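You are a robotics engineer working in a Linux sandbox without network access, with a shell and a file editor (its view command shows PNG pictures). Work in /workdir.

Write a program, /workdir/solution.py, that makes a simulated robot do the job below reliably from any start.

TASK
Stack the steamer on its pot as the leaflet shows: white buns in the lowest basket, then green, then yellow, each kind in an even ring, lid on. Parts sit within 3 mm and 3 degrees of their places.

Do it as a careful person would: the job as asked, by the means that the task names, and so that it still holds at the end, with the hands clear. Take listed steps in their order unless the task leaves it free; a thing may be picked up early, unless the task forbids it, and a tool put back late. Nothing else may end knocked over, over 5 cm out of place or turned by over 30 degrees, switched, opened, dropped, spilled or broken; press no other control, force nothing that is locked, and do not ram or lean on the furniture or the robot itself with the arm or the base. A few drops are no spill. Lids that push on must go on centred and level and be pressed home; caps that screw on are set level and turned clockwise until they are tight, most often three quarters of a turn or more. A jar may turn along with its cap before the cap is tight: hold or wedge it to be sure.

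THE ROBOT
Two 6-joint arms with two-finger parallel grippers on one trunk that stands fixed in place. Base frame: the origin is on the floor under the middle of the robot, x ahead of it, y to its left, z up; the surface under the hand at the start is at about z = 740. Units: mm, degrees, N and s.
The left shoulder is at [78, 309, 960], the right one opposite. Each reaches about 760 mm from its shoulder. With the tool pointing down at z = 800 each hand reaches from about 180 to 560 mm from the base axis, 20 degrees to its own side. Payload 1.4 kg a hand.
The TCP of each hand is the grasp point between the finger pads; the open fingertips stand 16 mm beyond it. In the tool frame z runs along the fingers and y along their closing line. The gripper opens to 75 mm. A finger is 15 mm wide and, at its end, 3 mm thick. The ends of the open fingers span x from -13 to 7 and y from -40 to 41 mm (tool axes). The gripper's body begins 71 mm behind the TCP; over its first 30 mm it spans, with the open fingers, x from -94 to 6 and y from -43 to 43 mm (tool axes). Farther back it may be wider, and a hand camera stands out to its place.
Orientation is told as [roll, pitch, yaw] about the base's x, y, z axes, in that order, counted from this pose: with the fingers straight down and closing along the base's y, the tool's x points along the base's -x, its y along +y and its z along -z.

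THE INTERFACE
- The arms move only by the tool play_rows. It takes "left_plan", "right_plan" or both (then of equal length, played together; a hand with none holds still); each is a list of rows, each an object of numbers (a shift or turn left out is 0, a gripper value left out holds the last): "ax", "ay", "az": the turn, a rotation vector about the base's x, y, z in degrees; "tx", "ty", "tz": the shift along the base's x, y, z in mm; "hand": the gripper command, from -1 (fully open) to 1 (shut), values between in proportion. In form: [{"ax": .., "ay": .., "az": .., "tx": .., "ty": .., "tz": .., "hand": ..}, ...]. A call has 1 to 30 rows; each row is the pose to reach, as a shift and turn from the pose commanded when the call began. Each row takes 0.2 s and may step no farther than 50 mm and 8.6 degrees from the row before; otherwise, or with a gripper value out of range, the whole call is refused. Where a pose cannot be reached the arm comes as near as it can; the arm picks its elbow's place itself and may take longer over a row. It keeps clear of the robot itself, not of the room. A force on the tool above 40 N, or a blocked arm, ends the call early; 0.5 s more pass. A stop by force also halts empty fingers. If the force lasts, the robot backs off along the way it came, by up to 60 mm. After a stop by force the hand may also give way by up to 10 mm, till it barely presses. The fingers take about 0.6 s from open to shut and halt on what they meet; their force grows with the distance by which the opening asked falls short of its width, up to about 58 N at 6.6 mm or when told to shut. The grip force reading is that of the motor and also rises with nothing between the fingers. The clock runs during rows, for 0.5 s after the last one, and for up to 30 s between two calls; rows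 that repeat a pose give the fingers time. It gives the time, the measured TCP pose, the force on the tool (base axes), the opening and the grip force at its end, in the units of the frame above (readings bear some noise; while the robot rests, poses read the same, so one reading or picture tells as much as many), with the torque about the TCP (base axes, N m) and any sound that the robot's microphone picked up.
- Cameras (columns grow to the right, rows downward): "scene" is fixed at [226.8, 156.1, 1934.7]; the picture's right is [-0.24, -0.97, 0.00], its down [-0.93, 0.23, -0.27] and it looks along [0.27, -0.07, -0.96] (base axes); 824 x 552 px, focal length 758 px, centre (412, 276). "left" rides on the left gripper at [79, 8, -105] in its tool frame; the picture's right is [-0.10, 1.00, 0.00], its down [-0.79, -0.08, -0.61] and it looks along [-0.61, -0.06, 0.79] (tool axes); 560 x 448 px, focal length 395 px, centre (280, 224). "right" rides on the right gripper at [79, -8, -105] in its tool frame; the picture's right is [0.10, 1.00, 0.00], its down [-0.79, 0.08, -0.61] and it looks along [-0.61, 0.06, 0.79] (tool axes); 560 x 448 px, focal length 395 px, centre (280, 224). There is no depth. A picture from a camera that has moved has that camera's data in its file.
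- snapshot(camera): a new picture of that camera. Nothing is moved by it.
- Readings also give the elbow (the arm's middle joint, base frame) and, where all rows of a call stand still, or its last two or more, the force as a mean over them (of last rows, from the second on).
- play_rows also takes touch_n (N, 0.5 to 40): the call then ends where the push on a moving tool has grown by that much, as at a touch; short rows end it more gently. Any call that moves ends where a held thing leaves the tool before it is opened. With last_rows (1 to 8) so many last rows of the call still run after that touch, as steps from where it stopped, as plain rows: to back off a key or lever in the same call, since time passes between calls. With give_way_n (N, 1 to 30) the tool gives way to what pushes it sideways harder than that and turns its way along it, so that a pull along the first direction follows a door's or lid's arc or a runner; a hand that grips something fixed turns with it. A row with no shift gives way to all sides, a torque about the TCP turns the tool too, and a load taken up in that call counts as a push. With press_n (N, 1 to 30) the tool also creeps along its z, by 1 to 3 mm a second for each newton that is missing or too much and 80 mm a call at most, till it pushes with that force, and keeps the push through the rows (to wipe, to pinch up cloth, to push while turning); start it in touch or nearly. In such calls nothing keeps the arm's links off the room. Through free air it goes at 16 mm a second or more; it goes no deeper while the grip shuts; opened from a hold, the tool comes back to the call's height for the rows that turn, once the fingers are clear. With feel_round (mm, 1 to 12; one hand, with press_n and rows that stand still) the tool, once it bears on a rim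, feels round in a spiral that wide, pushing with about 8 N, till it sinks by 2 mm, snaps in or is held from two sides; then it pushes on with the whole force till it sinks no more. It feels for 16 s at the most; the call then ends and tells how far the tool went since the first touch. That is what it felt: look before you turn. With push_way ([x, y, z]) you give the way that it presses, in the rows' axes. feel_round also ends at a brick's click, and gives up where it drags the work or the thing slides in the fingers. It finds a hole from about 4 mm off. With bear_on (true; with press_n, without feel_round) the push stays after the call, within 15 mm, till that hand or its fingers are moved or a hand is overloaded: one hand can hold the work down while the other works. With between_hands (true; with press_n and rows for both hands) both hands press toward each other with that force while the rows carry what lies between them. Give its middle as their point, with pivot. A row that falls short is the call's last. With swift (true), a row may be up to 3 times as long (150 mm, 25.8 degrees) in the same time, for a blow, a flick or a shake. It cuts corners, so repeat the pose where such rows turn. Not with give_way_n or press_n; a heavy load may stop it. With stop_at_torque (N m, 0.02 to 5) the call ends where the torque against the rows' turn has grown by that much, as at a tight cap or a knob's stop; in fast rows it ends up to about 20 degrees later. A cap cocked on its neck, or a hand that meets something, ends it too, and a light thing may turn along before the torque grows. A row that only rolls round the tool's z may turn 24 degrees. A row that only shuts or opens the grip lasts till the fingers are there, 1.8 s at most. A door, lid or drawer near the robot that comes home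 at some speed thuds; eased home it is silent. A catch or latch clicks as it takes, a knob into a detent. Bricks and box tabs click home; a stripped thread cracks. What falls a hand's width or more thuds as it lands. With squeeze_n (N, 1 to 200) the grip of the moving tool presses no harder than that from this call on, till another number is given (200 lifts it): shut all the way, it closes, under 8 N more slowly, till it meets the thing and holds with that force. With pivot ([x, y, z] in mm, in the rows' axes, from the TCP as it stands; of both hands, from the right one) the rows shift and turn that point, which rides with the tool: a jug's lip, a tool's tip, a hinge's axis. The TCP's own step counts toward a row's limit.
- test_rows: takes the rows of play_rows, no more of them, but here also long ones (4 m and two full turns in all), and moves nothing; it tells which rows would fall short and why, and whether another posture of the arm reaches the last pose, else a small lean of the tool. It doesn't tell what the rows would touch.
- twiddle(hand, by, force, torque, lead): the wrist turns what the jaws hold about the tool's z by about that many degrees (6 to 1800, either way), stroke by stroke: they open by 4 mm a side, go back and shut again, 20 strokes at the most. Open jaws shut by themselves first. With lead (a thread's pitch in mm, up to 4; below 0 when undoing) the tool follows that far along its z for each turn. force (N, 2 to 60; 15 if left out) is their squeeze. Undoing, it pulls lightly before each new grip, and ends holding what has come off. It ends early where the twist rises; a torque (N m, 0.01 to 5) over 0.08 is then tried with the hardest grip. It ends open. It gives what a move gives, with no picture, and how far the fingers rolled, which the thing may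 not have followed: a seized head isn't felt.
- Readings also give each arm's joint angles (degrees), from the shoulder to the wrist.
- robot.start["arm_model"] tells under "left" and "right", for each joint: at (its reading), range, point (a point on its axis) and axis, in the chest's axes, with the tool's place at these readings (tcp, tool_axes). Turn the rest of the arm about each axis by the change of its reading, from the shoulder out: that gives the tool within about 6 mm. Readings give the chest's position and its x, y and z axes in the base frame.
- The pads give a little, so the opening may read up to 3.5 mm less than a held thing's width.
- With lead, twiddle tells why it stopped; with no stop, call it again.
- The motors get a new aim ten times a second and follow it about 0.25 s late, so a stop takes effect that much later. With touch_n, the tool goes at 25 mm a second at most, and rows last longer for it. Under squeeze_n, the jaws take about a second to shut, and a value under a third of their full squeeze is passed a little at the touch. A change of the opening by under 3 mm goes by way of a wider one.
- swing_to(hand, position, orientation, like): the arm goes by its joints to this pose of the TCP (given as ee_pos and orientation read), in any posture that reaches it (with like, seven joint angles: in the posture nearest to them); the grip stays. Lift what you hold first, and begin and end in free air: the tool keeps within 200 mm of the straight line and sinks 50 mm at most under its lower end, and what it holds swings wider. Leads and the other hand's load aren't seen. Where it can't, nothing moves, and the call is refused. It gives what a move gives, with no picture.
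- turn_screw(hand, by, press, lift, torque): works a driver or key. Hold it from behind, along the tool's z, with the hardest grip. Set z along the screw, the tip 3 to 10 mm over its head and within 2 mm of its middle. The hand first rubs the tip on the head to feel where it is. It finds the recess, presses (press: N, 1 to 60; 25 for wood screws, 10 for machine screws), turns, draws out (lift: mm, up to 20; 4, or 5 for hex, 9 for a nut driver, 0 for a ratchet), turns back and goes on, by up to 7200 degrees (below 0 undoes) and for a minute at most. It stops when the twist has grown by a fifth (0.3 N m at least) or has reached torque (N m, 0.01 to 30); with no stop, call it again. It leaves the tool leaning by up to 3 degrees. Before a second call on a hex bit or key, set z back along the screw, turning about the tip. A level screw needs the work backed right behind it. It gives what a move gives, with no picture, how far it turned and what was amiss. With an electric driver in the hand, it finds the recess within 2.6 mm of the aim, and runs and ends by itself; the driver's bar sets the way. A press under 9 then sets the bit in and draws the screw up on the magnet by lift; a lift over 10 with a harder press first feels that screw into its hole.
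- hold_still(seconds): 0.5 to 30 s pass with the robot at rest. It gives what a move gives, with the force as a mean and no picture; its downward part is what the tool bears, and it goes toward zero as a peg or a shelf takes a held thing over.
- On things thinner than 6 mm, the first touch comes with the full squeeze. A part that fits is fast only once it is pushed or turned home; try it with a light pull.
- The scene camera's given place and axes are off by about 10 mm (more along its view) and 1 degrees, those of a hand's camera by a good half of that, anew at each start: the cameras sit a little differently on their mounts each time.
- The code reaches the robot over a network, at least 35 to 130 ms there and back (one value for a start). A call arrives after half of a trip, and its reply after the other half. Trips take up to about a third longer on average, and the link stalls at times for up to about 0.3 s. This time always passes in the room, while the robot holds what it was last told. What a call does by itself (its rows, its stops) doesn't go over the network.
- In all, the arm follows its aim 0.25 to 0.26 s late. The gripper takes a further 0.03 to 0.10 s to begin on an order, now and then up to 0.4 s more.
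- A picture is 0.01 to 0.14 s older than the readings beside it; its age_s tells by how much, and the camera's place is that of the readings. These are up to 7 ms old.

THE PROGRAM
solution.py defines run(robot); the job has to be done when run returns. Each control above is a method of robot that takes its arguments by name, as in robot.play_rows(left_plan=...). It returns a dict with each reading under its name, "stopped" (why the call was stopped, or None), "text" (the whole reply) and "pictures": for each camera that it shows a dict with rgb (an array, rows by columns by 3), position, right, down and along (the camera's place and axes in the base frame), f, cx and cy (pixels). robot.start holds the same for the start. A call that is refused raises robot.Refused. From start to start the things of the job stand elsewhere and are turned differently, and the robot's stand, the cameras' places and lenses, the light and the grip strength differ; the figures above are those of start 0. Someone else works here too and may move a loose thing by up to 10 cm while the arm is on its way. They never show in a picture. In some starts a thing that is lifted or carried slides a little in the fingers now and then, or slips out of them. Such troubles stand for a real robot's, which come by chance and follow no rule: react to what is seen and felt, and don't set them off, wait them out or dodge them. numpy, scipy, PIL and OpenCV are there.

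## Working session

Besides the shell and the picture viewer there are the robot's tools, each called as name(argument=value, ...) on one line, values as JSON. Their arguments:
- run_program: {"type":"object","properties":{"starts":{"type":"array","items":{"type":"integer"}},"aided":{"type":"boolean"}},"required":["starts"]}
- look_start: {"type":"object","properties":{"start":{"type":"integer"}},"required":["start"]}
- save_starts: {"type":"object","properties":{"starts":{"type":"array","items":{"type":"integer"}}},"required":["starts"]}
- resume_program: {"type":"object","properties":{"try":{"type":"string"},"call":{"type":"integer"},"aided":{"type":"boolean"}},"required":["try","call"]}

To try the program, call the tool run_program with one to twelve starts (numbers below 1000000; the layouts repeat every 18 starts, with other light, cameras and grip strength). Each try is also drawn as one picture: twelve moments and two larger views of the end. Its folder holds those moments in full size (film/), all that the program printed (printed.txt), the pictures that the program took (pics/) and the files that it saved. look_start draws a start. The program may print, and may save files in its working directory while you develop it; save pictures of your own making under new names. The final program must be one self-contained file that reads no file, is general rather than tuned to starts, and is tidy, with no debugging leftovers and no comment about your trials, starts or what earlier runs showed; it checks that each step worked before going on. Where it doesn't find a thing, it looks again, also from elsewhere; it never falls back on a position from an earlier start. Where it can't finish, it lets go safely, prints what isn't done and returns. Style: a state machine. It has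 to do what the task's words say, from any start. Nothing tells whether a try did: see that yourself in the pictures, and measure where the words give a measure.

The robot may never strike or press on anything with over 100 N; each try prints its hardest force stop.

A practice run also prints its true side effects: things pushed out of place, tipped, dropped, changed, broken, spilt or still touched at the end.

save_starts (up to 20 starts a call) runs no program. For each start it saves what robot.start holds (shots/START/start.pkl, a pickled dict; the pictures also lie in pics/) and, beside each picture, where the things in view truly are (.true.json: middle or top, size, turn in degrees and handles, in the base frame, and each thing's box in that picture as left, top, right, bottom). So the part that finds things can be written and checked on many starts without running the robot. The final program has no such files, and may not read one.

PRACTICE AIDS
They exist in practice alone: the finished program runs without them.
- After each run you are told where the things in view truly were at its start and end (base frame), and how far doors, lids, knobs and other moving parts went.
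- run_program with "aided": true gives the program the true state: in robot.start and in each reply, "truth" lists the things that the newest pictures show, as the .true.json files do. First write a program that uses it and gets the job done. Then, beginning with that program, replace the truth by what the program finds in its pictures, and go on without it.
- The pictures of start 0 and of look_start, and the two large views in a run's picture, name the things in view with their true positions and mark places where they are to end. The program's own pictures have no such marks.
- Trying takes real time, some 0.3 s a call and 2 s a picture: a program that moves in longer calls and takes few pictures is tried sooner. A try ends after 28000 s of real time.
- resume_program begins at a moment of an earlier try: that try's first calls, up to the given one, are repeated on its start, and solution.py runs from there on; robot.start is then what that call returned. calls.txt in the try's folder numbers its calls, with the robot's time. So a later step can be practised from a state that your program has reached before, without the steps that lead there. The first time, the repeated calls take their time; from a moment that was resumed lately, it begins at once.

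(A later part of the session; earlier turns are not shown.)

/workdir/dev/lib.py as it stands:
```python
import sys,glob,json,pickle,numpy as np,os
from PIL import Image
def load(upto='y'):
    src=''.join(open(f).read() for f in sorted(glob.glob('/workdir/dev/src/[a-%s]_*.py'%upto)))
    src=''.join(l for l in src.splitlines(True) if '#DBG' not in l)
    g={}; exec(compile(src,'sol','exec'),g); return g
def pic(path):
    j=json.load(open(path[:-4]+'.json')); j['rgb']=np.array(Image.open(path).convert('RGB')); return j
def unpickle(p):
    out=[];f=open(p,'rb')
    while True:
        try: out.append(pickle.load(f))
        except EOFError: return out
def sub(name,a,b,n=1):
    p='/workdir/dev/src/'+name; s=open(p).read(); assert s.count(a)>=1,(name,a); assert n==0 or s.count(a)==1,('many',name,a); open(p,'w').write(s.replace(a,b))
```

run_program(starts=[106,110,97,109,95,96,101,102,103,105,124,98], aided=true)

```text
start 106: the program ran to its end; ended at 1429 s after 801 calls; force stops 0; side effects: none; picture: runs/019_start106/film.png
truly, at the start (base frame, mm): steamer pot middle [513.0, 90.0, 777.0], turned -90.0 degrees; bamboo basket middle [384.0, 291.0, 771.0], turned -89.0 degrees; pork bun middle [435.0, -129.0, 758.0], turned -42.0 degrees; pork bun middle [340.0, -361.0, 754.0], turned -142.0 degrees; pork bun middle [506.0, -100.0, 758.0], turned -113.0 degrees; pork bun middle [444.0, -281.0, 758.0], turned -91.0 degrees; pork bun middle [649.0, -90.0, 754.0], turned 169.0 degrees; bamboo basket middle [383.0, 457.0, 771.0], turned -64.0 degrees; spinach bun middle [328.0, 83.0, 754.0], turned -56.0 degrees; spinach bun middle [540.0, -452.0, 754.0], turned 148.0 degrees; spinach bun middle [387.0, -278.0, 758.0], turned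 44.0 degrees; spinach bun middle [751.0, -192.0, 754.0], turned -45.0 degrees; spinach bun middle [561.0, -54.0, 758.0], turned -87.0 degrees; bamboo basket middle [550.0, 292.0, 771.0], turned -39.0 degrees; open dumpling middle [651.0, -327.0, 755.0], turned -126.0 degrees; open dumpling middle [545.0, -212.0, 759.0], turned -65.0 degrees
truly, at the end (base frame, mm): steamer pot middle [513.0, 90.0, 777.0], turned -90.0 degrees; bamboo basket middle [513.0, 90.0, 835.0], turned -90.0 degrees; bamboo basket middle [513.0, 91.0, 882.0], turned -90.0 degrees; bamboo basket middle [513.0, 90.0, 929.0], turned -90.0 degrees; bamboo lid middle [512.0, 90.0, 975.0], turned -90.0 degrees; parts tray middle [467.0, 375.0, 746.0], turned -89.0 degrees; parts tray middle [473.0, -171.0, 746.0], turned -90.0 degrees
The steamer is stacked and filled.

start 110: the program ran to its end; ended at 962 s after 546 calls; force stops 0; side effects: none; picture: runs/019_start110/film.png
truly, at the start (base frame, mm): steamer pot middle [474.0, 234.0, 777.0], turned -92.0 degrees; bamboo basket middle [343.0, 432.0, 771.0], turned -89.0 degrees; pork bun middle [254.0, -27.0, 754.0], turned -74.0 degrees; pork bun middle [440.0, -287.0, 754.0], turned 50.0 degrees; pork bun middle [411.0, 86.0, 758.0], turned -141.0 degrees; pork bun middle [711.0, 18.0, 754.0], turned 73.0 degrees; pork bun middle [597.0, 40.0, 754.0], turned 47.0 degrees; bamboo basket middle [341.0, 598.0, 771.0], turned -64.0 degrees; spinach bun middle [403.0, 21.0, 758.0], turned 150.0 degrees; spinach bun middle [513.0, -42.0, 758.0], turned -50.0 degrees; spinach bun middle [314.0, 173.0, 754.0], turned 104.0 degrees; spinach bun middle [470.0, 69.0, 758.0], turned 173.0 degrees; spinach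 bun middle [308.0, 87.0, 758.0], turned 27.0 degrees; bamboo basket middle [509.0, 434.0, 771.0], turned -39.0 degrees; open dumpling middle [376.0, -37.0, 759.0], turned -129.0 degrees; open dumpling middle [322.0, 30.0, 759.0], turned -88.0 degrees
truly, at the end (base frame, mm): steamer pot middle [474.0, 234.0, 777.0], turned -92.0 degrees; bamboo basket middle [473.0, 234.0, 835.0], turned -93.0 degrees; bamboo basket middle [474.0, 233.0, 882.0], turned -93.0 degrees; bamboo basket middle [474.0, 233.0, 929.0], turned -93.0 degrees; bamboo lid middle [473.0, 233.0, 975.0], turned -93.0 degrees; parts tray middle [425.0, 516.0, 746.0], turned -89.0 degrees
The steamer is stacked and filled.

start 97: the program ran to its end; ended at 1380 s after 757 calls; force stops 0; side effects: none; picture: runs/019_start97/film.png
truly, at the start (base frame, mm): steamer pot middle [553.0, 183.0, 777.0], turned -88.0 degrees; bamboo basket middle [457.0, 385.0, 771.0], turned -90.0 degrees; pork bun middle [390.0, 191.0, 754.0], turned -165.0 degrees; pork bun middle [581.0, -263.0, 754.0], turned -159.0 degrees; pork bun middle [569.0, -155.0, 758.0], turned -161.0 degrees; pork bun middle [488.0, -118.0, 758.0], turned -89.0 degrees; pork bun middle [640.0, 36.0, 758.0], turned -81.0 degrees; bamboo basket middle [457.0, 551.0, 771.0], turned -65.0 degrees; spinach bun middle [410.0, -98.0, 758.0], turned 133.0 degrees; spinach bun middle [376.0, -251.0, 754.0], turned -143.0 degrees; spinach bun middle [455.0, -283.0, 754.0], turned 147.0 degrees; spinach bun middle [701.0, -150.0, 754.0], turned 177.0 degrees; spinach bun middle [638.0, -149.0, 758.0], turned -147.0 degrees; bamboo basket middle [623.0, 385.0, 771.0], turned -40.0 degrees; open dumpling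 middle [653.0, -24.0, 759.0], turned -121.0 degrees; open dumpling middle [344.0, -57.0, 755.0], turned 164.0 degrees
truly, at the end (base frame, mm): steamer pot middle [553.0, 183.0, 777.0], turned -88.0 degrees; bamboo basket middle [554.0, 182.0, 835.0], turned -89.0 degrees; bamboo basket middle [554.0, 181.0, 882.0], turned -88.0 degrees; bamboo basket middle [554.0, 181.0, 929.0], turned -88.0 degrees; bamboo lid middle [554.0, 181.0, 975.0], turned -88.0 degrees; parts tray middle [540.0, 468.0, 746.0], turned -90.0 degrees
The steamer is stacked and filled.

start 109: the program ran to its end; ended at 1425 s after 833 calls; force stops 0; side effects: none; picture: runs/019_start109/film.png
truly, at the start (base frame, mm): steamer pot middle [384.0, 192.0, 777.0], turned 90.0 degrees; bamboo basket middle [307.0, 395.0, 771.0], turned -91.0 degrees; pork bun middle [337.0, 29.0, 758.0], turned -152.0 degrees; pork bun middle [213.0, -268.0, 754.0], turned -31.0 degrees; pork bun middle [558.0, -129.0, 754.0], turned 106.0 degrees; pork bun middle [400.0, -97.0, 758.0], turned -100.0 degrees; pork bun middle [197.0, -159.0, 754.0], turned 17.0 degrees; bamboo basket middle [308.0, 561.0, 771.0], turned -66.0 degrees; spinach bun middle [276.0, 49.0, 758.0], turned -128.0 degrees; spinach bun middle [222.0, 143.0, 754.0], turned 134.0 degrees; spinach bun middle [322.0, -67.0, 758.0], turned -85.0 degrees; spinach bun middle [257.0, -12.0, 758.0], turned 121.0 degrees; spinach bun middle [254.0, -99.0, 758.0], turned 178.0 degrees; bamboo basket middle [473.0, 393.0, 771.0], turned -41.0 degrees; open dumpling middle [331.0, -261.0, 755.0], turned -27.0 degrees; open dumpling middle [437.0, -179.0, 759.0], turned 44.0 degrees
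truly, at the end (base frame, mm): steamer pot middle [384.0, 192.0, 777.0], turned 90.0 degrees; bamboo basket middle [385.0, 193.0, 835.0], turned -91.0 degrees; bamboo basket middle [385.0, 194.0, 882.0], turned -91.0 degrees; bamboo basket middle [384.0, 193.0, 929.0], turned -90.0 degrees; bamboo lid middle [384.0, 192.0, 975.0], turned -90.0 degrees; parts tray middle [390.0, 477.0, 746.0], turned -91.0 degrees
The steamer is stacked and filled.

start 95: the program ran to its end; ended at 1664 s after 902 calls; force stops 0; side effects: none; picture: runs/019_start95/film.png
truly, at the start (base frame, mm): steamer pot middle [483.0, 32.0, 777.0], turned -91.0 degrees; bamboo basket middle [406.0, 223.0, 771.0], turned -85.0 degrees; pork bun middle [328.0, -53.0, 754.0], turned -73.0 degrees; pork bun middle [583.0, -248.0, 758.0], turned 61.0 degrees; pork bun middle [332.0, -407.0, 754.0], turned 124.0 degrees; pork bun middle [594.0, -165.0, 758.0], turned -30.0 degrees; pork bun middle [440.0, -332.0, 758.0], turned 32.0 degrees; bamboo basket middle [391.0, 388.0, 771.0], turned -60.0 degrees; spinach bun middle [498.0, -390.0, 754.0], turned 98.0 degrees; spinach bun middle [297.0, -295.0, 754.0], turned 178.0 degrees; spinach bun middle [325.0, 20.0, 754.0], turned -90.0 degrees; spinach bun middle [603.0, -334.0, 758.0], turned 108.0 degrees; spinach bun middle [360.0, -311.0, 758.0], turned 174.0 degrees; bamboo basket middle [571.0, 237.0, 771.0], turned -35.0 degrees; open dumpling middle [412.0, -410.0, 755.0], turned -64.0 degrees; open dumpling middle [383.0, -259.0, 759.0], turned 146.0 degrees
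truly, at the end (base frame, mm): steamer pot middle [483.0, 33.0, 777.0], turned -91.0 degrees; bamboo basket middle [483.0, 32.0, 882.0], turned -92.0 degrees; bamboo basket middle [482.0, 32.0, 835.0], turned -92.0 degrees; bamboo basket middle [483.0, 32.0, 929.0], turned -92.0 degrees; bamboo lid middle [483.0, 33.0, 975.0], turned -92.0 degrees; parts tray middle [481.0, 313.0, 746.0], turned -85.0 degrees; parts tray middle [473.0, -221.0, 746.0], turned -90.0 degrees
The steamer is stacked and filled.

start 96: the program ran to its end; ended at 1302 s after 687 calls; force stops 0; side effects: none; picture: runs/019_start96/film.png
truly, at the start (base frame, mm): steamer pot middle [513.0, 240.0, 777.0], turned -90.0 degrees; bamboo basket middle [395.0, 458.0, 771.0], turned -92.0 degrees; pork bun middle [396.0, 11.0, 758.0], turned -1.0 degrees; pork bun middle [301.0, -97.0, 754.0], turned -89.0 degrees; pork bun middle [338.0, 315.0, 754.0], turned 52.0 degrees; pork bun middle [300.0, -157.0, 754.0], turned -65.0 degrees; pork bun middle [336.0, 238.0, 754.0], turned -86.0 degrees; bamboo basket middle [400.0, 624.0, 771.0], turned -67.0 degrees; spinach bun middle [400.0, -43.0, 758.0], turned 147.0 degrees; spinach bun middle [436.0, -212.0, 754.0], turned -11.0 degrees; spinach bun middle [602.0, 95.0, 758.0], turned -156.0 degrees; spinach bun middle [571.0, -137.0, 758.0], turned -171.0 degrees; spinach bun middle [379.0, -254.0, 754.0], turned 152.0 degrees; bamboo basket middle [561.0, 453.0, 771.0], turned -42.0 degrees; open dumpling middle [555.0, 12.0, 759.0], turned -93.0 degrees; open dumpling middle [652.0, -30.0, 755.0], turned 36.0 degrees
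truly, at the end (base frame, mm): steamer pot middle [513.0, 240.0, 777.0], turned -90.0 degrees; bamboo basket middle [514.0, 240.0, 835.0], turned -90.0 degrees; bamboo basket middle [513.0, 239.0, 882.0], turned -90.0 degrees; bamboo basket middle [513.0, 240.0, 929.0], turned -90.0 degrees; bamboo lid middle [513.0, 239.0, 975.0], turned -91.0 degrees; parts tray middle [481.0, 538.0, 746.0], turned -92.0 degrees
The steamer is stacked and filled.

start 101: the program ran to its end; ended at 1110 s after 640 calls; force stops 0; side effects: none; picture: runs/019_start101/film.png
truly, at the start (base frame, mm): steamer pot middle [463.0, 190.0, 777.0], turned -90.0 degrees; bamboo basket middle [357.0, 385.0, 771.0], turned -90.0 degrees; pork bun middle [427.0, -151.0, 758.0], turned -14.0 degrees; pork bun middle [308.0, 133.0, 754.0], turned 103.0 degrees; pork bun middle [464.0, -262.0, 754.0], turned 2.0 degrees; pork bun middle [596.0, -8.0, 754.0], turned -20.0 degrees; pork bun middle [487.0, -38.0, 758.0], turned -2.0 degrees; bamboo basket middle [357.0, 551.0, 771.0], turned -65.0 degrees; spinach bun middle [286.0, 223.0, 754.0], turned -112.0 degrees; spinach bun middle [507.0, -92.0, 758.0], turned 88.0 degrees; spinach bun middle [365.0, -100.0, 758.0], turned -8.0 degrees; spinach bun middle [484.0, -179.0, 758.0], turned -111.0 degrees; spinach bun middle [546.0, 56.0, 758.0], turned -33.0 degrees; bamboo basket middle [523.0, 385.0, 771.0], turned -40.0 degrees; open dumpling middle [596.0, -178.0, 755.0], turned -107.0 degrees; open dumpling middle [454.0, 13.0, 759.0], turned 2.0 degrees
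truly, at the end (base frame, mm): steamer pot middle [463.0, 190.0, 777.0], turned -90.0 degrees; bamboo basket middle [462.0, 190.0, 835.0], turned -90.0 degrees; bamboo basket middle [463.0, 190.0, 882.0], turned -90.0 degrees; bamboo basket middle [463.0, 189.0, 929.0], turned -90.0 degrees; bamboo lid middle [463.0, 189.0, 975.0], turned -91.0 degrees; parts tray middle [440.0, 468.0, 746.0], turned -90.0 degrees
The steamer is stacked and filled.

start 102: the program ran to its end; ended at 1399 s after 754 calls; force stops 0; side effects: none; picture: runs/019_start102/film.png
truly, at the start (base frame, mm): steamer pot middle [513.0, 90.0, 777.0], turned -90.0 degrees; bamboo basket middle [406.0, 294.0, 771.0], turned -87.0 degrees; pork bun middle [380.0, -275.0, 758.0], turned -78.0 degrees; pork bun middle [454.0, -359.0, 754.0], turned -21.0 degrees; pork bun middle [354.0, 30.0, 754.0], turned 155.0 degrees; pork bun middle [282.0, -105.0, 754.0], turned -115.0 degrees; pork bun middle [598.0, -104.0, 758.0], turned 84.0 degrees; bamboo basket middle [398.0, 459.0, 771.0], turned -62.0 degrees; spinach bun middle [422.0, -101.0, 758.0], turned 76.0 degrees; spinach bun middle [539.0, -286.0, 758.0], turned -73.0 degrees; spinach bun middle [282.0, 123.0, 754.0], turned -153.0 degrees; spinach bun middle [553.0, -41.0, 758.0], turned -5.0 degrees; spinach bun middle [488.0, -76.0, 758.0], turned 179.0 degrees; bamboo basket middle [571.0, 301.0, 771.0], turned -37.0 degrees; open dumpling middle [296.0, 31.0, 755.0], turned -123.0 degrees; open dumpling middle [465.0, -271.0, 759.0], turned 59.0 degrees
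truly, at the end (base frame, mm): steamer pot middle [513.0, 90.0, 777.0], turned -90.0 degrees; bamboo basket middle [513.0, 90.0, 835.0], turned -91.0 degrees; bamboo basket middle [514.0, 90.0, 882.0], turned -91.0 degrees; bamboo basket middle [513.0, 90.0, 929.0], turned -90.0 degrees; bamboo lid middle [514.0, 90.0, 975.0], turned -90.0 degrees; parts tray middle [485.0, 380.0, 746.0], turned -87.0 degrees; parts tray middle [473.0, -171.0, 746.0], turned -90.0 degrees
The steamer is stacked and filled.

start 103: the program ran to its end; ended at 1225 s after 699 calls; force stops 0; side effects: none; picture: runs/019_start103/film.png
truly, at the start (base frame, mm): steamer pot middle [463.0, 240.0, 777.0], turned -90.0 degrees; bamboo basket middle [341.0, 457.0, 771.0], turned -95.0 degrees; pork bun middle [326.0, -29.0, 758.0], turned -49.0 degrees; pork bun middle [321.0, -212.0, 754.0], turned -62.0 degrees; pork bun middle [469.0, 14.0, 758.0], turned -3.0 degrees; pork bun middle [551.0, -68.0, 758.0], turned 151.0 degrees; pork bun middle [287.0, 262.0, 754.0], turned 102.0 degrees; bamboo basket middle [357.0, 623.0, 771.0], turned -70.0 degrees; spinach bun middle [449.0, -142.0, 758.0], turned 165.0 degrees; spinach bun middle [379.0, -86.0, 758.0], turned 168.0 degrees; spinach bun middle [331.0, 70.0, 758.0], turned 12.0 degrees; spinach bun middle [469.0, -36.0, 758.0], turned -172.0 degrees; spinach bun middle [509.0, -239.0, 754.0], turned 163.0 degrees; bamboo basket middle [506.0, 442.0, 771.0], turned -45.0 degrees; open dumpling middle [287.0, 179.0, 755.0], turned -55.0 degrees; open dumpling middle [435.0, 79.0, 759.0], turned -34.0 degrees
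truly, at the end (base frame, mm): steamer pot middle [463.0, 240.0, 777.0], turned -90.0 degrees; bamboo basket middle [462.0, 240.0, 835.0], turned -92.0 degrees; bamboo basket middle [462.0, 240.0, 882.0], turned -92.0 degrees; bamboo basket middle [462.0, 240.0, 929.0], turned -92.0 degrees; bamboo lid middle [462.0, 240.0, 975.0], turned -92.0 degrees; parts tray middle [431.0, 532.0, 746.0], turned -95.0 degrees
The steamer is stacked and filled.

start 105: the program ran to its end; ended at 1390 s after 740 calls; force stops 0; side effects: none; picture: runs/019_start105/film.png
truly, at the start (base frame, mm): steamer pot middle [513.0, 190.0, 777.0], turned -90.0 degrees; bamboo basket middle [395.0, 403.0, 771.0], turned -89.0 degrees; pork bun middle [589.0, -64.0, 758.0], turned -44.0 degrees; pork bun middle [601.0, -158.0, 758.0], turned 102.0 degrees; pork bun middle [332.0, 140.0, 754.0], turned -43.0 degrees; pork bun middle [517.0, -116.0, 758.0], turned -54.0 degrees; pork bun middle [588.0, 55.0, 758.0], turned 16.0 degrees; bamboo basket middle [392.0, 569.0, 771.0], turned -64.0 degrees; spinach bun middle [528.0, -254.0, 754.0], turned -179.0 degrees; spinach bun middle [419.0, -65.0, 758.0], turned -144.0 degrees; spinach bun middle [663.0, -132.0, 754.0], turned 101.0 degrees; spinach bun middle [282.0, 9.0, 754.0], turned 51.0 degrees; spinach bun middle [297.0, -139.0, 754.0], turned 81.0 degrees; bamboo basket middle [560.0, 405.0, 771.0], turned -39.0 degrees; open dumpling middle [410.0, 11.0, 759.0], turned 65.0 degrees; open dumpling middle [342.0, 211.0, 755.0], turned -68.0 degrees
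truly, at the end (base frame, mm): steamer pot middle [513.0, 190.0, 777.0], turned -90.0 degrees; bamboo basket middle [512.0, 190.0, 835.0], turned -90.0 degrees; bamboo basket middle [512.0, 190.0, 882.0], turned -90.0 degrees; bamboo basket middle [512.0, 190.0, 929.0], turned -91.0 degrees; bamboo lid middle [512.0, 190.0, 975.0], turned -91.0 degrees; parts tray middle [476.0, 487.0, 746.0], turned -89.0 degrees
The steamer is stacked and filled.

start 124: the program ran to its end; ended at 1754 s after 846 calls; force stops 0; side effects: none; picture: runs/019_start124/film.png
truly, at the start (base frame, mm): steamer pot middle [513.0, 90.0, 777.0], turned -90.0 degrees; bamboo basket middle [384.0, 291.0, 771.0], turned -89.0 degrees; pork bun middle [435.0, -129.0, 758.0], turned -42.0 degrees; pork bun middle [340.0, -361.0, 754.0], turned -142.0 degrees; pork bun middle [506.0, -100.0, 758.0], turned -113.0 degrees; pork bun middle [444.0, -281.0, 758.0], turned -91.0 degrees; pork bun middle [649.0, -90.0, 754.0], turned 169.0 degrees; bamboo basket middle [383.0, 457.0, 771.0], turned -64.0 degrees; spinach bun middle [328.0, 83.0, 754.0], turned -56.0 degrees; spinach bun middle [540.0, -452.0, 754.0], turned 148.0 degrees; spinach bun middle [387.0, -278.0, 758.0], turned 44.0 degrees; spinach bun middle [751.0, -192.0, 754.0], turned -45.0 degrees; spinach bun middle [561.0, -54.0, 758.0], turned -87.0 degrees; bamboo basket middle [550.0, 292.0, 771.0], turned -39.0 degrees; open dumpling middle [651.0, -327.0, 755.0], turned -126.0 degrees; open dumpling middle [545.0, -212.0, 759.0], turned -65.0 degrees
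truly, at the end (base frame, mm): steamer pot middle [513.0, 90.0, 777.0], turned -90.0 degrees; bamboo basket middle [513.0, 89.0, 835.0], turned -91.0 degrees; pork bun middle [550.0, 88.0, 833.0], turned -53.0 degrees; bamboo basket middle [513.0, 89.0, 882.0], turned -91.0 degrees; spinach bun middle [481.0, 113.0, 880.0], turned -61.0 degrees; spinach bun middle [525.0, 53.0, 880.0], turned -111.0 degrees; spinach bun middle [525.0, 125.0, 880.0], turned 140.0 degrees; spinach bun middle [790.0, -191.0, 754.0], turned -63.0 degrees; spinach bun middle [482.0, 67.0, 880.0], turned -35.0 degrees; bamboo basket middle [550.0, 292.0, 771.0], turned -39.0 degrees; open dumpling middle [651.0, -327.0, 755.0], turned -126.0 degrees; open dumpling middle [545.0, -212.0, 759.0], turned -65.0 degrees; open dumpling middle [298.0, -84.0, 755.0], turned -27.0 degrees; open dumpling middle [463.0, -193.0, 759.0], turned -40.0 degrees; bamboo lid middle [549.0, 458.0, 770.0], turned -89.0 degrees; parts tray middle [467.0, 375.0, 746.0], turned -89.0 degrees
Not done: the green buns, the basket for the yellow buns, the yellow buns, the lid. Last trouble: the next part is not found or cannot be gripped.

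start 98: the program ran to its end; ended at 1205 s after 718 calls; force stops 0; side effects: none; picture: runs/019_start98/film.png
truly, at the start (base frame, mm): steamer pot middle [398.0, 232.0, 777.0], turned -89.0 degrees; bamboo basket middle [294.0, 448.0, 771.0], turned -88.0 degrees; pork bun middle [316.0, -188.0, 754.0], turned 127.0 degrees; pork bun middle [182.0, -69.0, 754.0], turned -42.0 degrees; pork bun middle [473.0, -90.0, 758.0], turned 122.0 degrees; pork bun middle [321.0, 1.0, 758.0], turned -170.0 degrees; pork bun middle [376.0, -151.0, 758.0], turned 149.0 degrees; bamboo basket middle [288.0, 614.0, 771.0], turned -63.0 degrees; spinach bun middle [205.0, 96.0, 754.0], turned -145.0 degrees; spinach bun middle [208.0, 166.0, 754.0], turned 109.0 degrees; spinach bun middle [552.0, 46.0, 754.0], turned 156.0 degrees; spinach bun middle [345.0, -52.0, 758.0], turned 18.0 degrees; spinach bun middle [329.0, 109.0, 758.0], turned 134.0 degrees; bamboo basket middle [460.0, 454.0, 771.0], turned -38.0 degrees; open dumpling middle [246.0, -147.0, 759.0], turned -166.0 degrees; open dumpling middle [230.0, 223.0, 755.0], turned 164.0 degrees
truly, at the end (base frame, mm): steamer pot middle [398.0, 232.0, 777.0], turned -89.0 degrees; bamboo basket middle [397.0, 232.0, 835.0], turned -90.0 degrees; bamboo basket middle [397.0, 232.0, 882.0], turned -91.0 degrees; bamboo basket middle [397.0, 231.0, 929.0], turned -90.0 degrees; bamboo lid middle [397.0, 232.0, 975.0], turned -90.0 degrees; parts tray middle [374.0, 534.0, 746.0], turned -88.0 degrees
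The steamer is stacked and filled.
```

```bash
cd /workdir; grep -n "CHOSEN\|TROUBLE\|TIER\|CUT\|SHORT" runs/019_start124/debug.txt | cut -c1-170 | sed -n 1,70p
```

```text
39:[28 62 24] CHOSEN left basket [394.2 290.2 797.7] tool (-24 20 -0) goal [518.9  86.8 861.9] -1.1655519790925413
94:[64 121 40] CHOSEN right white [ 436.6 -130.9  757.4] tool (24 10 0) goal [404. -80. 757.] None
121:[84 162 45] CHOSEN left white [403.5 -80.4 757. ] tool (-48 10 -0) goal [488.8 109.7 831.3] None
151:[106 211 54] CHOSEN right white [ 508.1 -103.   757.3] tool (24 10 0) goal [404. -80. 757.] None
179:[127 247 58] CHOSEN left white [403.8 -80.4 757. ] tool (-18 10 -7) goal [487.5  64.5 831.2] None
217:[155 290 61] CHOSEN left white [ 442.5 -282.4  757.5] tool (-54 55 0) goal [532.  122.3 831.3] None
254:[183 342 65] CHOSEN right white [651.3 -96.5 753.3] tool (18 45 0) goal [404. -80. 757.] None
280:[203 377 67] CHOSEN left white [403.5 -80.  757. ] tool (-54 40 0) goal [529.7  49.6 831.5] None
310:[223 409 72] CHOSEN left white [530.7  50.3 831.5] tool (-60 40 -7) goal [529.4  49.4 831.4] None
349:[252 458 78] CHOSEN right white [ 335.8 -360.5  753. ] tool (-6 5 -0) goal [404. -80. 757.] None
374:[270 488 82] CHOSEN left white [403.7 -80.6 757. ] tool (-54 35 0) goal [556.7  84.8 831.4] None
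412:[298 531 85] CHOSEN left white [557.4  86.2 831.6] tool (-0 40 7) goal [556.6  84.9 831.5] None
451:[326 568 89] CHOSEN left basket [395.4 455.9 797.9] tool (18 20 0) goal [518.1  86.4 908.4] -1.3981723484835924
499:[355 619 98] CHOSEN left green [333.6  83.4 752.5] tool (-48 10 -0) goal [488.3 109.2 878.6] None
509:[364 651 108] CHOSEN right green [401.3 125.7 753. ] tool (144 -23 -7) goal [340.  16. 753.] None
535:[385 697 114] CHOSEN left green [339.9  15.4 753. ] tool (-48 10 -0) goal [488.3 109.3 878.5] None
569:[409 736 118] CHOSEN left green [489.2 108.2 878.4] tool (-36 10 0) goal [487.8 109.3 878.5] None
609:[439 792 124] CHOSEN right green [563.2 -58.2 756.9] tool (66 30 -0) goal [340.  16. 753.] None
633:[457 830 129] CHOSEN left green [339.4  15.7 753. ] tool (-48 15 -7) goal [486.4  64.3 878.4] None
669:[483 870 133] CHOSEN left green [ 385.2 -278.5  756.6] tool (-48 56 0) goal [530.6 122.  878.5] None
702:[507 925 145] CHOSEN right green [ 535.4 -455.7  752.4] tool (-18 15 0) goal [340.  16. 753.] None
735:[533 971 149] CHOSEN left green [339.2  15.4 753. ] tool (-96 45 0) goal [528.5  49.4 878.6] None
770:[558 1010 172]   TIER -0.5
771:[559 1036 172] CHOSEN right green [ 751.1 -199.4  752.6] tool (0 55 0) goal [340.  16. 753.] None
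783:[570 1056 173] TROUBLE the part is not in the hand 
796:[582 1086 203] TROUBLE the next part is not found or cannot be gripped 
828:[642 1233 264] TROUBLE the next part is not found or cannot be gripped 
860:[702 1381 322] TROUBLE the next part is not found or cannot be gripped 
901:[787 1581 386] TROUBLE the next part is not found or cannot be gripped 
932:[844 1722 441] TROUBLE the next part is not found or cannot be gripped 
```

```bash
cd /workdir; timeout 500 python3 dev/acc.py $(cd runs; ls -d 019_*) 2>&1 | cut -c1-250 | head -50; for d in runs/019_*; do echo $d $(grep -c CHOSEN $d/debug.txt) $(grep TROUBLE $d/debug.txt | sed 's/.*TROUBLE//' | sort | uniq -c | tr -s ' ' | tr '\n' ';'); done
```

```text
01 [-1, 0]+0 [0, 0]+0 [0, -1]+0 | w 1.5 1.8 | g 1.9 1.9 
    [0.7 0. 0.1] True  ; [0.2 0.3 0.3] True  ; [-1. 0.1 -0.1] True  ; [0.3 0.9 0.2] True 
02 [0, 0]-1 [1, 0]-1 [0, 0]+0 | w 1.8 2.0 | g 1.7 2.4 
    [0.6 0.2 0.7] True  ; [-1. 0.8 0.6] True  ; [-0.7 -0.7 0. ] True  ; [-1.3 0.2 0.2] True 
03 [-1, 0]-2 [-1, 0]-2 [-1, 0]-2 | w 1.3 1.9 | g 3.0 1.4 
    [ 0.4 -0.3 0.1] True  ; [-0.3 0.1 1.2] True  ; [-0.5 -0.1 0.3] True  ; [0.5 0.4 0.9] True 
05 [-1, 0]+0 [-1, 0]+0 [-1, 0]-1 | w 1.2 1.4 | g 1.2 1.1 
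    [0.6 0.2 0.2] True  ; [0.7 0. 0.2] True  ; [0.2 0.2 0.4] True  ; [ 0.9 -0.6 -0.1] True 
06 [0, 0]+0 [0, 1]+0 [0, 0]+0 [-1, 0]+0 | w 1.0 1.0 | g 1.5 0.9 | y 1.8 1.8 
    [-0.7 0.7 0.5] True  ; [ 0. -0.9 0.1] True  ; [-0.3 -0.3 -0.1] True  ; [1. 1.8 0.8] True  ; [ 0.8 0.8 -0.1] True 
09 [1, 1]-1 [1, 2]-1 [0, 1]+0 | w 2.7 2.1 | g 2.7 1.7 
    [-1.4 0.3 1. ] True  ; [-0.9 -1. 0.4] True  ; [-1. -1. 0.4] True  ; [-0.8 0.5 -0.2] True 
10 [-1, 0]-1 [0, -1]-1 [0, -1]-1 | w 1.4 1.3 | g 1.6 1.3 
    [ 0.7 -0.4 0.7] True  ; [ 0.4 -0.2 0.9] True  ; [ 0.1 -0.2 0.9] True  ; [0.9 0.4 0.4] True 
24 [0, -1]-1 [0, -1]-1 | w 2.3 2.5 
    [-0.6 0.9 0.9] True  ; [-0.5 0.9 0.8] True 
95 [-1, -1]-1 [0, -1]-1 [0, -1]-1 | w 1.8 1.5 | g 1.8 2.1 
    [ 0.7 -0.1 0.8] True  ; [-0.5 0.4 0.6] True  ; [-0.9 1.1 0.6] True  ; [0.9 1.3 0.9] True  ; [-0.2 0.5 1.1] True 
96 [1, 0]+0 [0, -1]+0 [0, 0]+0 | w 2.1 1.3 | g 1.4 2.1 | y 1.6 1.6 
    [-0.5 -0.2 -0.1] True  ; [-0.7 1. 0.3] True  ; [-0.5 0.1 0.2] True  ; [-0.9 0.4 0.3] True 
97 [1, -1]-1 [1, -2]+0 [1, -2]+0 | w 3.0 1.0 | g 2.8 1.1 
    [ 0.6 -0.5 0.3] True  ; [-1.3 -1.2 -0.3] True  ; [-0.1 0.2 0.1] True  ; [-0.9 0.8 0. ] True  ; [-1.5 0.3 -0.2] True 
98 [-1, 0]-1 [-1, 0]-2 [-1, -1]-1 | w 2.0 1.7 | g 1.7 2.9 
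    [0.5 0.1 1. ] True  ; [ 1.3 -0.3 0.7] True  ; [ 1.8 -0.7 0.2] True  ; [-0.7 0.7 0.7] True  ; [-0.7 1.3 0.6] True  ; [0.6 0.2 0. ] True 
runs/019_start101 24
runs/019_start102 29 1 the part is not in the hand ;
runs/019_start103 23
runs/019_start105 24 1 a bun was not where it had been seen ; 1 the part was not where it had been seen ;
runs/019_start106 28 2 a bun was not where it had been seen ; 1 the part does not sit true on the stack ;
runs/019_start109 35
runs/019_start110 21
runs/019_start124 23 5 the next part is not found or cannot be gripped ; 1 the part is not in the hand ;
runs/019_start95 34 1 a bun was not where it had been seen ; 1 the part cannot be set down as it is held ; 1 the part does not sit true on the stack ;
runs/019_start96 22 2 a bun was not where it had been seen ; 1 the hand does not get to the part ;
runs/019_start97 28 1 a bun was not where it had been seen ; 1 the hand does not get to the part ; 1 the part does not sit true on the stack ;
runs/019_start98 28 2 the part does not sit true on the stack ;
```

```bash
cd /workdir; sed -n 768,796p runs/019_start124/debug.txt | cut -c1-230; echo; grep -n "TIER" -A26 runs/019_start106/debug.txt | cut -c1-230 | head -40; sed -n 499,510p runs/019_start124/debug.txt | cut -c1-200; cat dev/sh.py | head -20
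```

```text
[558 1010 153] CHECK green [[-0.1, -0.8, 0.1], [0.8, -0.2, 0.0], [-0.8, 0.6, 0.2], [0.6, -0.9, 0.1]]
[558 1010 153] STATE choose
[558 1010 172]   TIER -0.5
[559 1036 172] CHOSEN right green [ 751.1 -199.4  752.6] tool (0 55 0) goal [340.  16. 753.] None
[559 1036 172] STATE approach
[563 1045 172]  look right [ 737. -200.  797.] (0 55 -0) jump [-0.6 -0.7 -0.5] [-0.1  0.1 -0.1] g
[563 1045 172] STATE take
[564 1047 172]   slide [  0.9   1.1 -17.7] [ 0.1 -0.4  0.1] err [ 2.4 -0.1  9.9] lag [-2.2  0.5 -5.5]
[565 1049 172]   slide [ -2.4   0.3 -19.5] [-0.2  0.7  0. ] err [-1.2  0.2 -3.6] lag [-0.9  0.2 -1.9]
[566 1050 172]   slide [ 1.3 -0.1 -4.4] [ 0.  -0.3 -0.1] err [-1.1 -0.2 -2.3] lag [0.2 0.4 0.4]
[567 1051 172]   slide [0.7 0.1 1.6] [-0. -0. -0.] err [0.8 0.  0.8] lag [-0.9  0.4 -1.1]
[567 1051 172]   before grip [ 738.4 -199.5  762.4] (-0 55 0) w 49.7 0.0 F [-1.1, -0.9, 0.8] lag [-0.9  0.4 -1.1] [0.8 0.  0.8]
[568 1051 173]   between [ 1.5  0.3 -1.2] 0.95 1.0 True
[569 1054 173]   gripped [ 737.5 -201.2  759.1] (-0 55 -0) w 17.6 0.1 F [-16.8, -4.0, 3.4] lag [0.  2.1 2.3] ('held', [752.7, -201.2, 752.6])
[570 1056 173]   slide [-0.1 -0.5 40. ] [ 0.  0. -0.] err [-1.   0.8 -5.5] lag [1.  1.2 7.8]
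[570 1056 173] TROUBLE the part is not in the hand 
[570 1056 173] STATE recover
[571 1057 173]   slide [-0.2 -0.2 15. ] [ 0.  0. -0.] err [0.8 0.4 1.3] lag [-0.   0.8  6.5]
[571 1057 173] STATE choose
[571 1057 173] STATE search
[575 1068 176]  look left [ 495.  106. 1013.] (80 -15 -12) jump [ 0.7  0.7 -0. ] [ 0.1 -0.   0.2] bbgggg
[575 1068 176]    truth ('b', [513.0, 89.0, 909.0, -91.0], [4.9, -3.4, -0.5], -1.0) ('g', [525.0, 125.0, 879.0, 140.0], [5.2, -3.6, -0.3]) ('g', [525.0, 53.0, 879.0, -111.0], [4.1, -4.3, -0.3]) ('g', [482.0, 67.0, 879.0, -35.0], [
[579 1082 177]  look right [ 600. -237.  919.] (10 27 0) jump [-0.1 -0.  -0.3] [-0.   0.1 -0. ] g
[579 1082 177] STATE choose
[579 1082 177] STATE examine
[582 1086 178]  look right [ 659. -241.  881.] (30 34 -12) jump [-0.   0.1 -0.2] [-0.  0.  0.] g
[582 1086 179]   axis green upright 0.85 tipped 0.68 [-0.49 -0.86 -0.16]
[582 1086 179] STATE choose
[582 1086 203] TROUBLE the next part is not found or cannot be gripped 

683:[501 889 143]   TIER 1.0
684-[502 906 143] CHOSEN right green [ 753.  -192.7  752.8] tool (6 55 0) goal [340.  16. 753.] None
685-[502 906 143] STATE approach
686-[505 913 144]  look right [ 746. -195.  807.] (6 55 -0) jump [-0.2 -1.2  0.3] [-0.1  0.  -0.1] g
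687-[505 913 144] STATE take
688-[506 915 144]   slide [ -0.5   1.9 -22.8] [0.1 0.2 0. ] err [ 0.5 -1.6  0.7] lag [-1.3  2.1 -5.9]
689-[507 917 144]   slide [ -1.    1.6 -15.5] [0.1 0.2 0.1] err [-1.5 -0.8 -1.6] lag [-0.2  2.9 -4.4]
690-[508 918 144]   slide [ 1.7  0.9 -6.5] [ 0.1 -0.6 -0. ] err [1.4 0.1 0.1] lag [-1.4  2.8 -4.6]
691-[509 920 144]   slide [-0.2  0.1 -0.2] [-0.   0.1  0. ] err [1.4 0.1 0. ] lag [-1.6  2.8 -4.6]
692-[510 921 144]   slide [-0.   0.1 -0.1] [-0. -0.  0.] err [ 1.4  0.1 -0.1] lag [-1.6  2.9 -4.6]
693-[511 922 144]   slide [ 0.   0.1 -0. ] [-0. -0.  0.] err [ 0.3  0.5 -2.6] lag [-0.6  2.6 -2.1]
694-[512 924 144]   slide [ 0.2 -0.3  1.8] [ 0. -0.  0.] err [ 0.1  0.5 -2.8] lag [-0.2  2.3 -0.1]
695-[513 925 144]   slide [ 0.2 -0.3  2. ] [ 0. -0.  0.] err [ 0.3  0.3 -2.9] lag [-0.1  2.2  1.9]
696-[514 926 144]   slide [ 0.4 -0.1  2. ] [ 0.  -0.1  0. ] err [ 0.   0.4 -2.8] lag [0.5 2.  3.8]
697-[515 928 144]   slide [ 0.4 -0.2  1.9] [ 0.  -0.1  0. ] err [-0.8 -0.1 -1.1] lag [1.7 2.2 4.1]
698-[515 928 144]   before grip [ 744.9 -193.6  760.6] (6 55 0) w 50.2 0.1 F [-9.9, -1.5, 0.4] lag [1.7 2.2 4.1] [-0.8 -0.1 -1.1]
699-[516 928 144]   between [ 4.7  1.1 -1.2] 0.86 1.0 True
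700-[517 929 144]   slide [3.8 0.6 0.7] [ 0.  -0.2 -0. ] err [-2.3 -0.8 -4.2] lag [2.8 2.5 7.6]
701-[518 930 144]   slide [1.5 0.5 2.9] [ 0.1 -0.5 -0. ] err [-0.6 -0.4 -0.7] lag [2.3 2.6 7.2]
702-[518 930 144]   before grip again [ 749.8 -192.8  761. ] (6 55 0) w 50.2 0.1 F [1.0, 0.5, -1.3] lag [2.3 2.6 7.2] [-0.6 -0.4 -0.7]
703-[519 933 144]   gripped [ 752.6 -192.3  769.2] (6 56 -0) w 29.0 11.5 F [-1.7, -0.5, 1.5] lag [-0.6  2.1 -0.9] ('held', [757.9, -191.8, 752.7])
704-[520 934 144]   slide [ 0.1 -0.3 40. ] [0. 0. 0.] err [-1.3  0.2 -6.7] lag [0.9 1.9 5.8]
705-[520 934 144] STATE carry
706-[520 934 144]   set-down yaw 90.0 clear 14.5 tool (96 56 -0)
707-[523 943 145]   hold green [10.6 -0.  13.6] fit [ 9.9 -0.2 16. ] 0.92 0.89
708-[523 943 145]  look right [339.   8. 811.] (96 56 -0) jump [0. 0. 0.] [0. 0. 0.] 
709-[523 943 145] STATE set_down
[355 619 98] CHOSEN left green [333.6  83.4 752.5] tool (-48 10 -0) goal [488.3 109.2 878.6] None
[355 619 98] STATE approach
[358 628 99]    moved green [333.6  83.4 752.5] [402.  125.9 754.1]
[358 628 99]  look left [335.  84. 803.] (-48 10 0) jump [ 0.6  0.2 -0.1] [ 0.  -0.1  0.1] yg
[358 628 99] STATE choose
[358 628 99] STATE examine
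[361 634 100]  look left [384. 157. 837.] (-30 20 -12) jump [0.3 0.1 0. ] [ 0. -0.  0.] g
[363 639 100]  look left [366. 116. 838.] (40 20 -12) jump [ 0.  -0.9 -0.1] [-0.1  0.  -0.2] bg
[363 639 102]   axis green upright 0.73 tipped 0.54 [-0.81  0.    0.59]
[363 639 102] STATE choose
[364 651 108] CHOSEN right green [401.3 125.7 753. ] tool (144 -23 -7) goal [340.  16. 753.] None
[364 651 108] STATE approach
"""sh.py cols scale run:call ... [raw]"""
import sys; sys.path.insert(0,'/workdir/dev')
from show import *
ims=[]; pre='015'
for a in sys.argv[3:]:
    if a=='raw': continue
    if ':' not in a: pre=a; continue
    s,c=a.split(':')
    for x in c.split(','):
        im=draw('/workdir/runs/%s_start%s'%(pre,s),int(x),'raw' not in sys.argv); cv2.putText(im,s,(500,20),0,0.7,(255,0,0),2); ims.append(im)
mont(ims,'/tmp/m.png',int(sys.argv[1]),float(sys.argv[2]))
```

```bash
cd /workdir; python3 dev/sh.py 2 1.0 019 124:563,568 106:505,516; python3 - <<'EOF'
import sys; sys.path.insert(0,'dev')
from lib import *
C=unpickle('runs/019_start124/calls.pkl')
for i in (567,568,569,570):
    n,k,o=C[i]; print(i,n,k if n!='play_rows' else {a:(b if a not in('left_plan','right_plan') else len(b)) for a,b in k.items()}); print(o['text'][:900] if i==569 else '', [ (t['centre']) for t in o.get('truth',[]) if t['name']=='spinach bun'])
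EOF
```

```text
567 play_rows {'right_plan': 4}
 [[481.0, 113.0, 880.0], [525.0, 53.0, 880.0], [525.0, 125.0, 880.0], [751.0, -192.0, 754.0], [482.0, 67.0, 880.0]]
568 snapshot {'camera': 'right'}
 [[481.0, 113.0, 880.0], [525.0, 53.0, 880.0], [525.0, 125.0, 880.0], [751.0, -192.0, 754.0], [482.0, 67.0, 880.0]]
569 play_rows {'right_plan': 1, 'squeeze_n': 10}
t: 1053.8
left_ee_pos: [240.6, 430.6, 999.7]
left_orientation: [0.2, 2.9, 35.5]
left_wrist_force: [0.1, 0.9, -0.2]
left_mean force: [0.98, 0.41, 0.5]
left_moment: [0.02, 0.04, 0.0]
left_gripper_width: 74.8
left_gripper_force: 0.1
left_joint angles: [-35.7, 1.5, 0.0, 99.2, 82.2, 90.2, -0.2]
left_elbow: [84.4, 319.2, 1222.3]
right_ee_pos: [742.1, -187.5, 752.4]
right_orientation: [0.2, -52.9, -2.2]
right_wrist_force: [-16.8, -4.0, 3.4]
right_mean force: [1.22, 0.11, -0.09]
right_moment: [-0.03, -0.14, 0.01]
right_gripper_width: 17.6
right_gripper_force: 0.1
right_joint angles: [11.4, 84.2, 0.0, 31.7, 11.8, 100.6, 8.3]
right_elbow: [337.8, -242.6, 984.9]
right joints allow a turn about the tool's z of: [110.0, -120.0]
chest position: [-0.0, 0.1, 960.0]
chest axes: [[1.0, 0.0, 0.0], [0.0, 1.0, 0.0], [0.0, 0.0, 1.0]]
stopped in row 1 (right hand): the held thing left the tool; the commanded p [[481.0, 113.0, 880.0], [525.0, 53.0, 880.0], [525.0, 125.0, 880.0], [790.0, -191.0, 754.0], [482.0, 67.0, 880.0]]
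570 play_rows {'right_plan': 6}
 [[481.0, 113.0, 880.0], [525.0, 53.0, 880.0], [525.0, 125.0, 880.0], [790.0, -191.0, 754.0], [482.0, 67.0, 880.0]]
```

View /tmp/m.png

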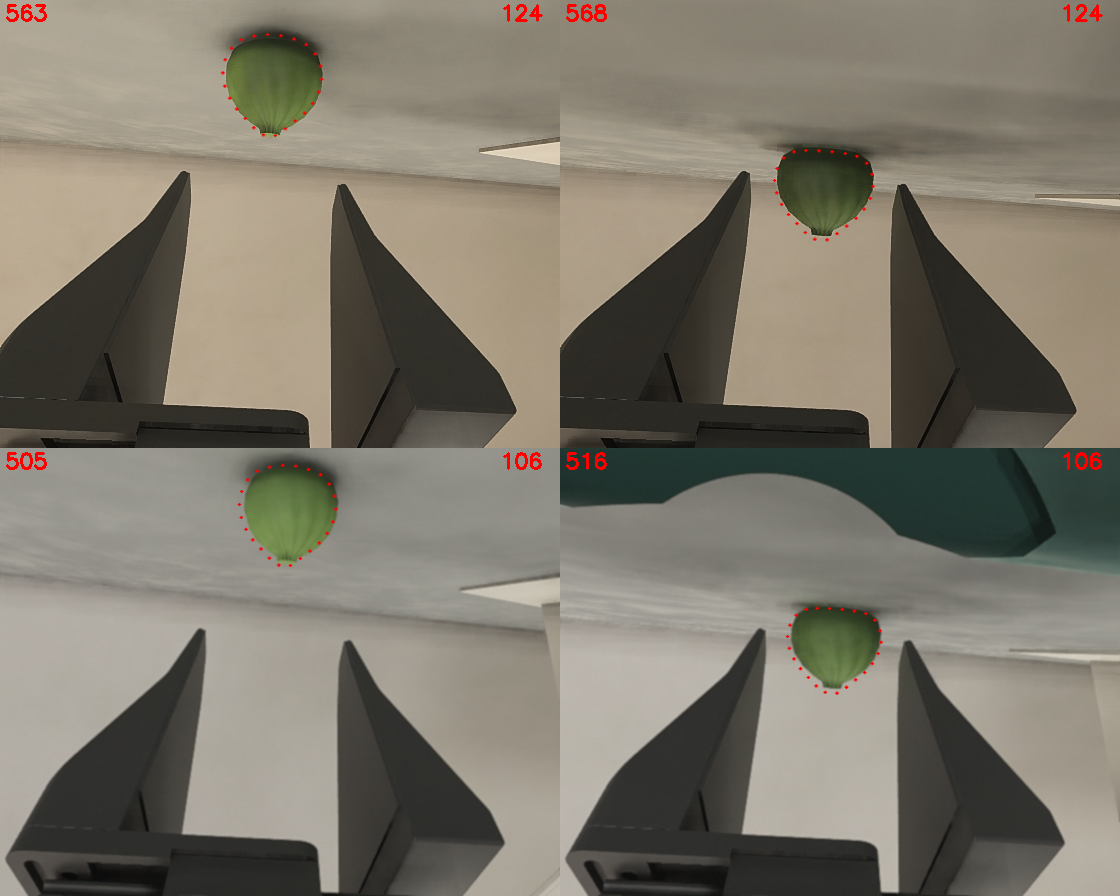

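```bash
cd /workdir/dev; cat x_far.py | cut -c1-220; head -30 contacts.py | cut -c1-200; cat t84.py | cut -c1-220 | head -30; grep -h "errors right" ../runs/019_*/debug.txt | sed 's/.*\] \[/[/' 
```

```text
def run(robot):
    np.set_printoptions(precision=1,suppress=True,linewidth=200)
    b=Belief(); h=Hand(robot,'right',b); kin=h.kinematics; f=open('far.txt','w')
    def show(tag,o=None):
        if o: h._note(o)
        print(tag,'cmd',kin.angles(*h.commanded)[0][1:4],'read',h.angles[1:4],'lag',h.commanded[0]-h.read[0],rotvec_of(h.commanded[1]@h.read[1].T)[1].round(1),file=f,flush=True)
    def wait(n):
        for _ in range(n): show('   .',robot.hold_still(seconds=0.5))
    def q(bend,drop): return np.array([8,80+drop-bend/2,bend,127-(80+drop+bend/2),0,0.])
    def go(a,n=1):
        a0=kin.angles(*h.commanded)[0]; P,A=kin.chain(np.linspace(a0,a,n+1)[1:]); h.play(P[:,-1],A)
    go(q(40,-12),28); go(q(40,0),6); show('far')
    for bend in (20,14,10,7):
        go(q(bend,0),6); show('to bend %d'%bend); wait(4)
        go(q(bend,2),2); show(' down 2'); wait(3)
        go(q(bend,3),1); show(' down 3'); wait(2)
        go(q(bend,2.7),1); show(' up .3'); wait(2)
        go(q(bend,2.0),1); show(' up 1'); wait(2)
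        go(q(bend+3,2.0),1); show(' bend+3'); wait(4)
        go(q(bend,2.0),1); show(' bend-3'); wait(4)
    go(q(40,-12),10)
import sys,re; sys.path.insert(0,'/workdir/dev')
from lib import *
G=load(); globals().update({k:v for k,v in G.items() if k[0]!='_'})
np.set_printoptions(precision=1,suppress=True,linewidth=200)
for r in sys.argv[2:]:
    C=unpickle(f'runs/{r}/calls.pkl'); L={}
    for l in open(f'runs/{r}/debug.txt'):
        m=re.match(r'\[(\d+) \d+ \d+\] (.*)',l)
        if m and 'STATE' in l: L[int(m[1])]=m[2][6:]
    st=''
    for c,(n,k,o) in enumerate(C):
        for h in HANDS:
            if h+'_plan' in k:
                F=np.array(o[h+'_wrist_force']);M=np.array(o[h+'_moment'])*1000
                if np.linalg.norm(M)>float(sys.argv[1]) or np.linalg.norm(F)>20:
                    R=Rotation.from_euler('xyz',o[h+'_orientation'],degrees=True).as_matrix()@TOOL_DOWN
                    z,y,x = Rotation.from_matrix(R @ TOOL_DOWN).as_euler('ZYX', degrees=True)
                    print(r,c,st,h,np.array(o[h+'_ee_pos']),'tool',np.array([z,-y,x]).round(),'F',F,'M',M,'at(tool)',(np.cross(F,M)/(F@F)@R).round(),'w',o[h+'_gripper_width'])
        st=L.get(c,st)
from show import *
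np.set_printoptions(precision=1,suppress=True,linewidth=200)
for run in sorted(glob.glob('/workdir/runs/01[56]_start*')):
    W=pickle.load(open(run+'/world.pkl','rb')); k=int(run[-2:])
    start=pickle.load(open('/workdir/shots/%d/start.pkl'%(k%18),'rb'))
    class R: pass
    R.start=start; out=[]
    for n,lay,p0,trs in (('right','016_start70',(751,-192),0),('left','015_start38',(711,18),0)):
        w=World(); hands={n:Hand(R,n,w.belief) for n in HANDS}; w.belief.mean,w.belief.cov=W['mean'],W['cov']
        h=hands[n]; h.mount=W['mounts'][n]; w.trays=pickle.load(open('/workdir/runs/'+lay+'/world.pkl','rb'))['trays']
        if k==38: print([(c,bearing(m[:,0])) for c,m in w.trays])
        p0=np.r_[p0,753.]; way=bearing(p0-h.kinematics.base); best=[]
        for least in (2.5,1,-0.5):
            off,ax,_=grips('white',0,least); sel=abs(wrap(YAWS[:,0]-way))<25; off,ax=off[sel],ax[sel]
            for r in np.arange(40,-40,-2.):
                p=p0+r*heading(way)
                if (rate(w,h,'white',p,p+off,ax,(50,33),None)[1]>=least).any(): best.append(int(r)); break
        out.append(best)
    print(k,k%18,out)
[  77.2   -5.3 -103.2] 0.96875
[ 75.1  -9.8 -95.4] 0.96875
[  82.3   -9.1 -106.1] 1.0
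[  79.7   -4.1 -111.6] 1.0
[  81.3   -5.5 -106.4] 0.984375
[  88.2   -2.5 -102.9] 1.0
[ 75.8  -4.2 -99.2] 0.953125
[ 74.8  -1.9 -98.4] 0.9375
[  77.   -13.9 -108.4] 1.0
[  78.1   -6.7 -102.4] 0.96875
[  80.5   -8.8 -106.4] 1.0
[  80.5   -9.4 -101. ] 1.0
```

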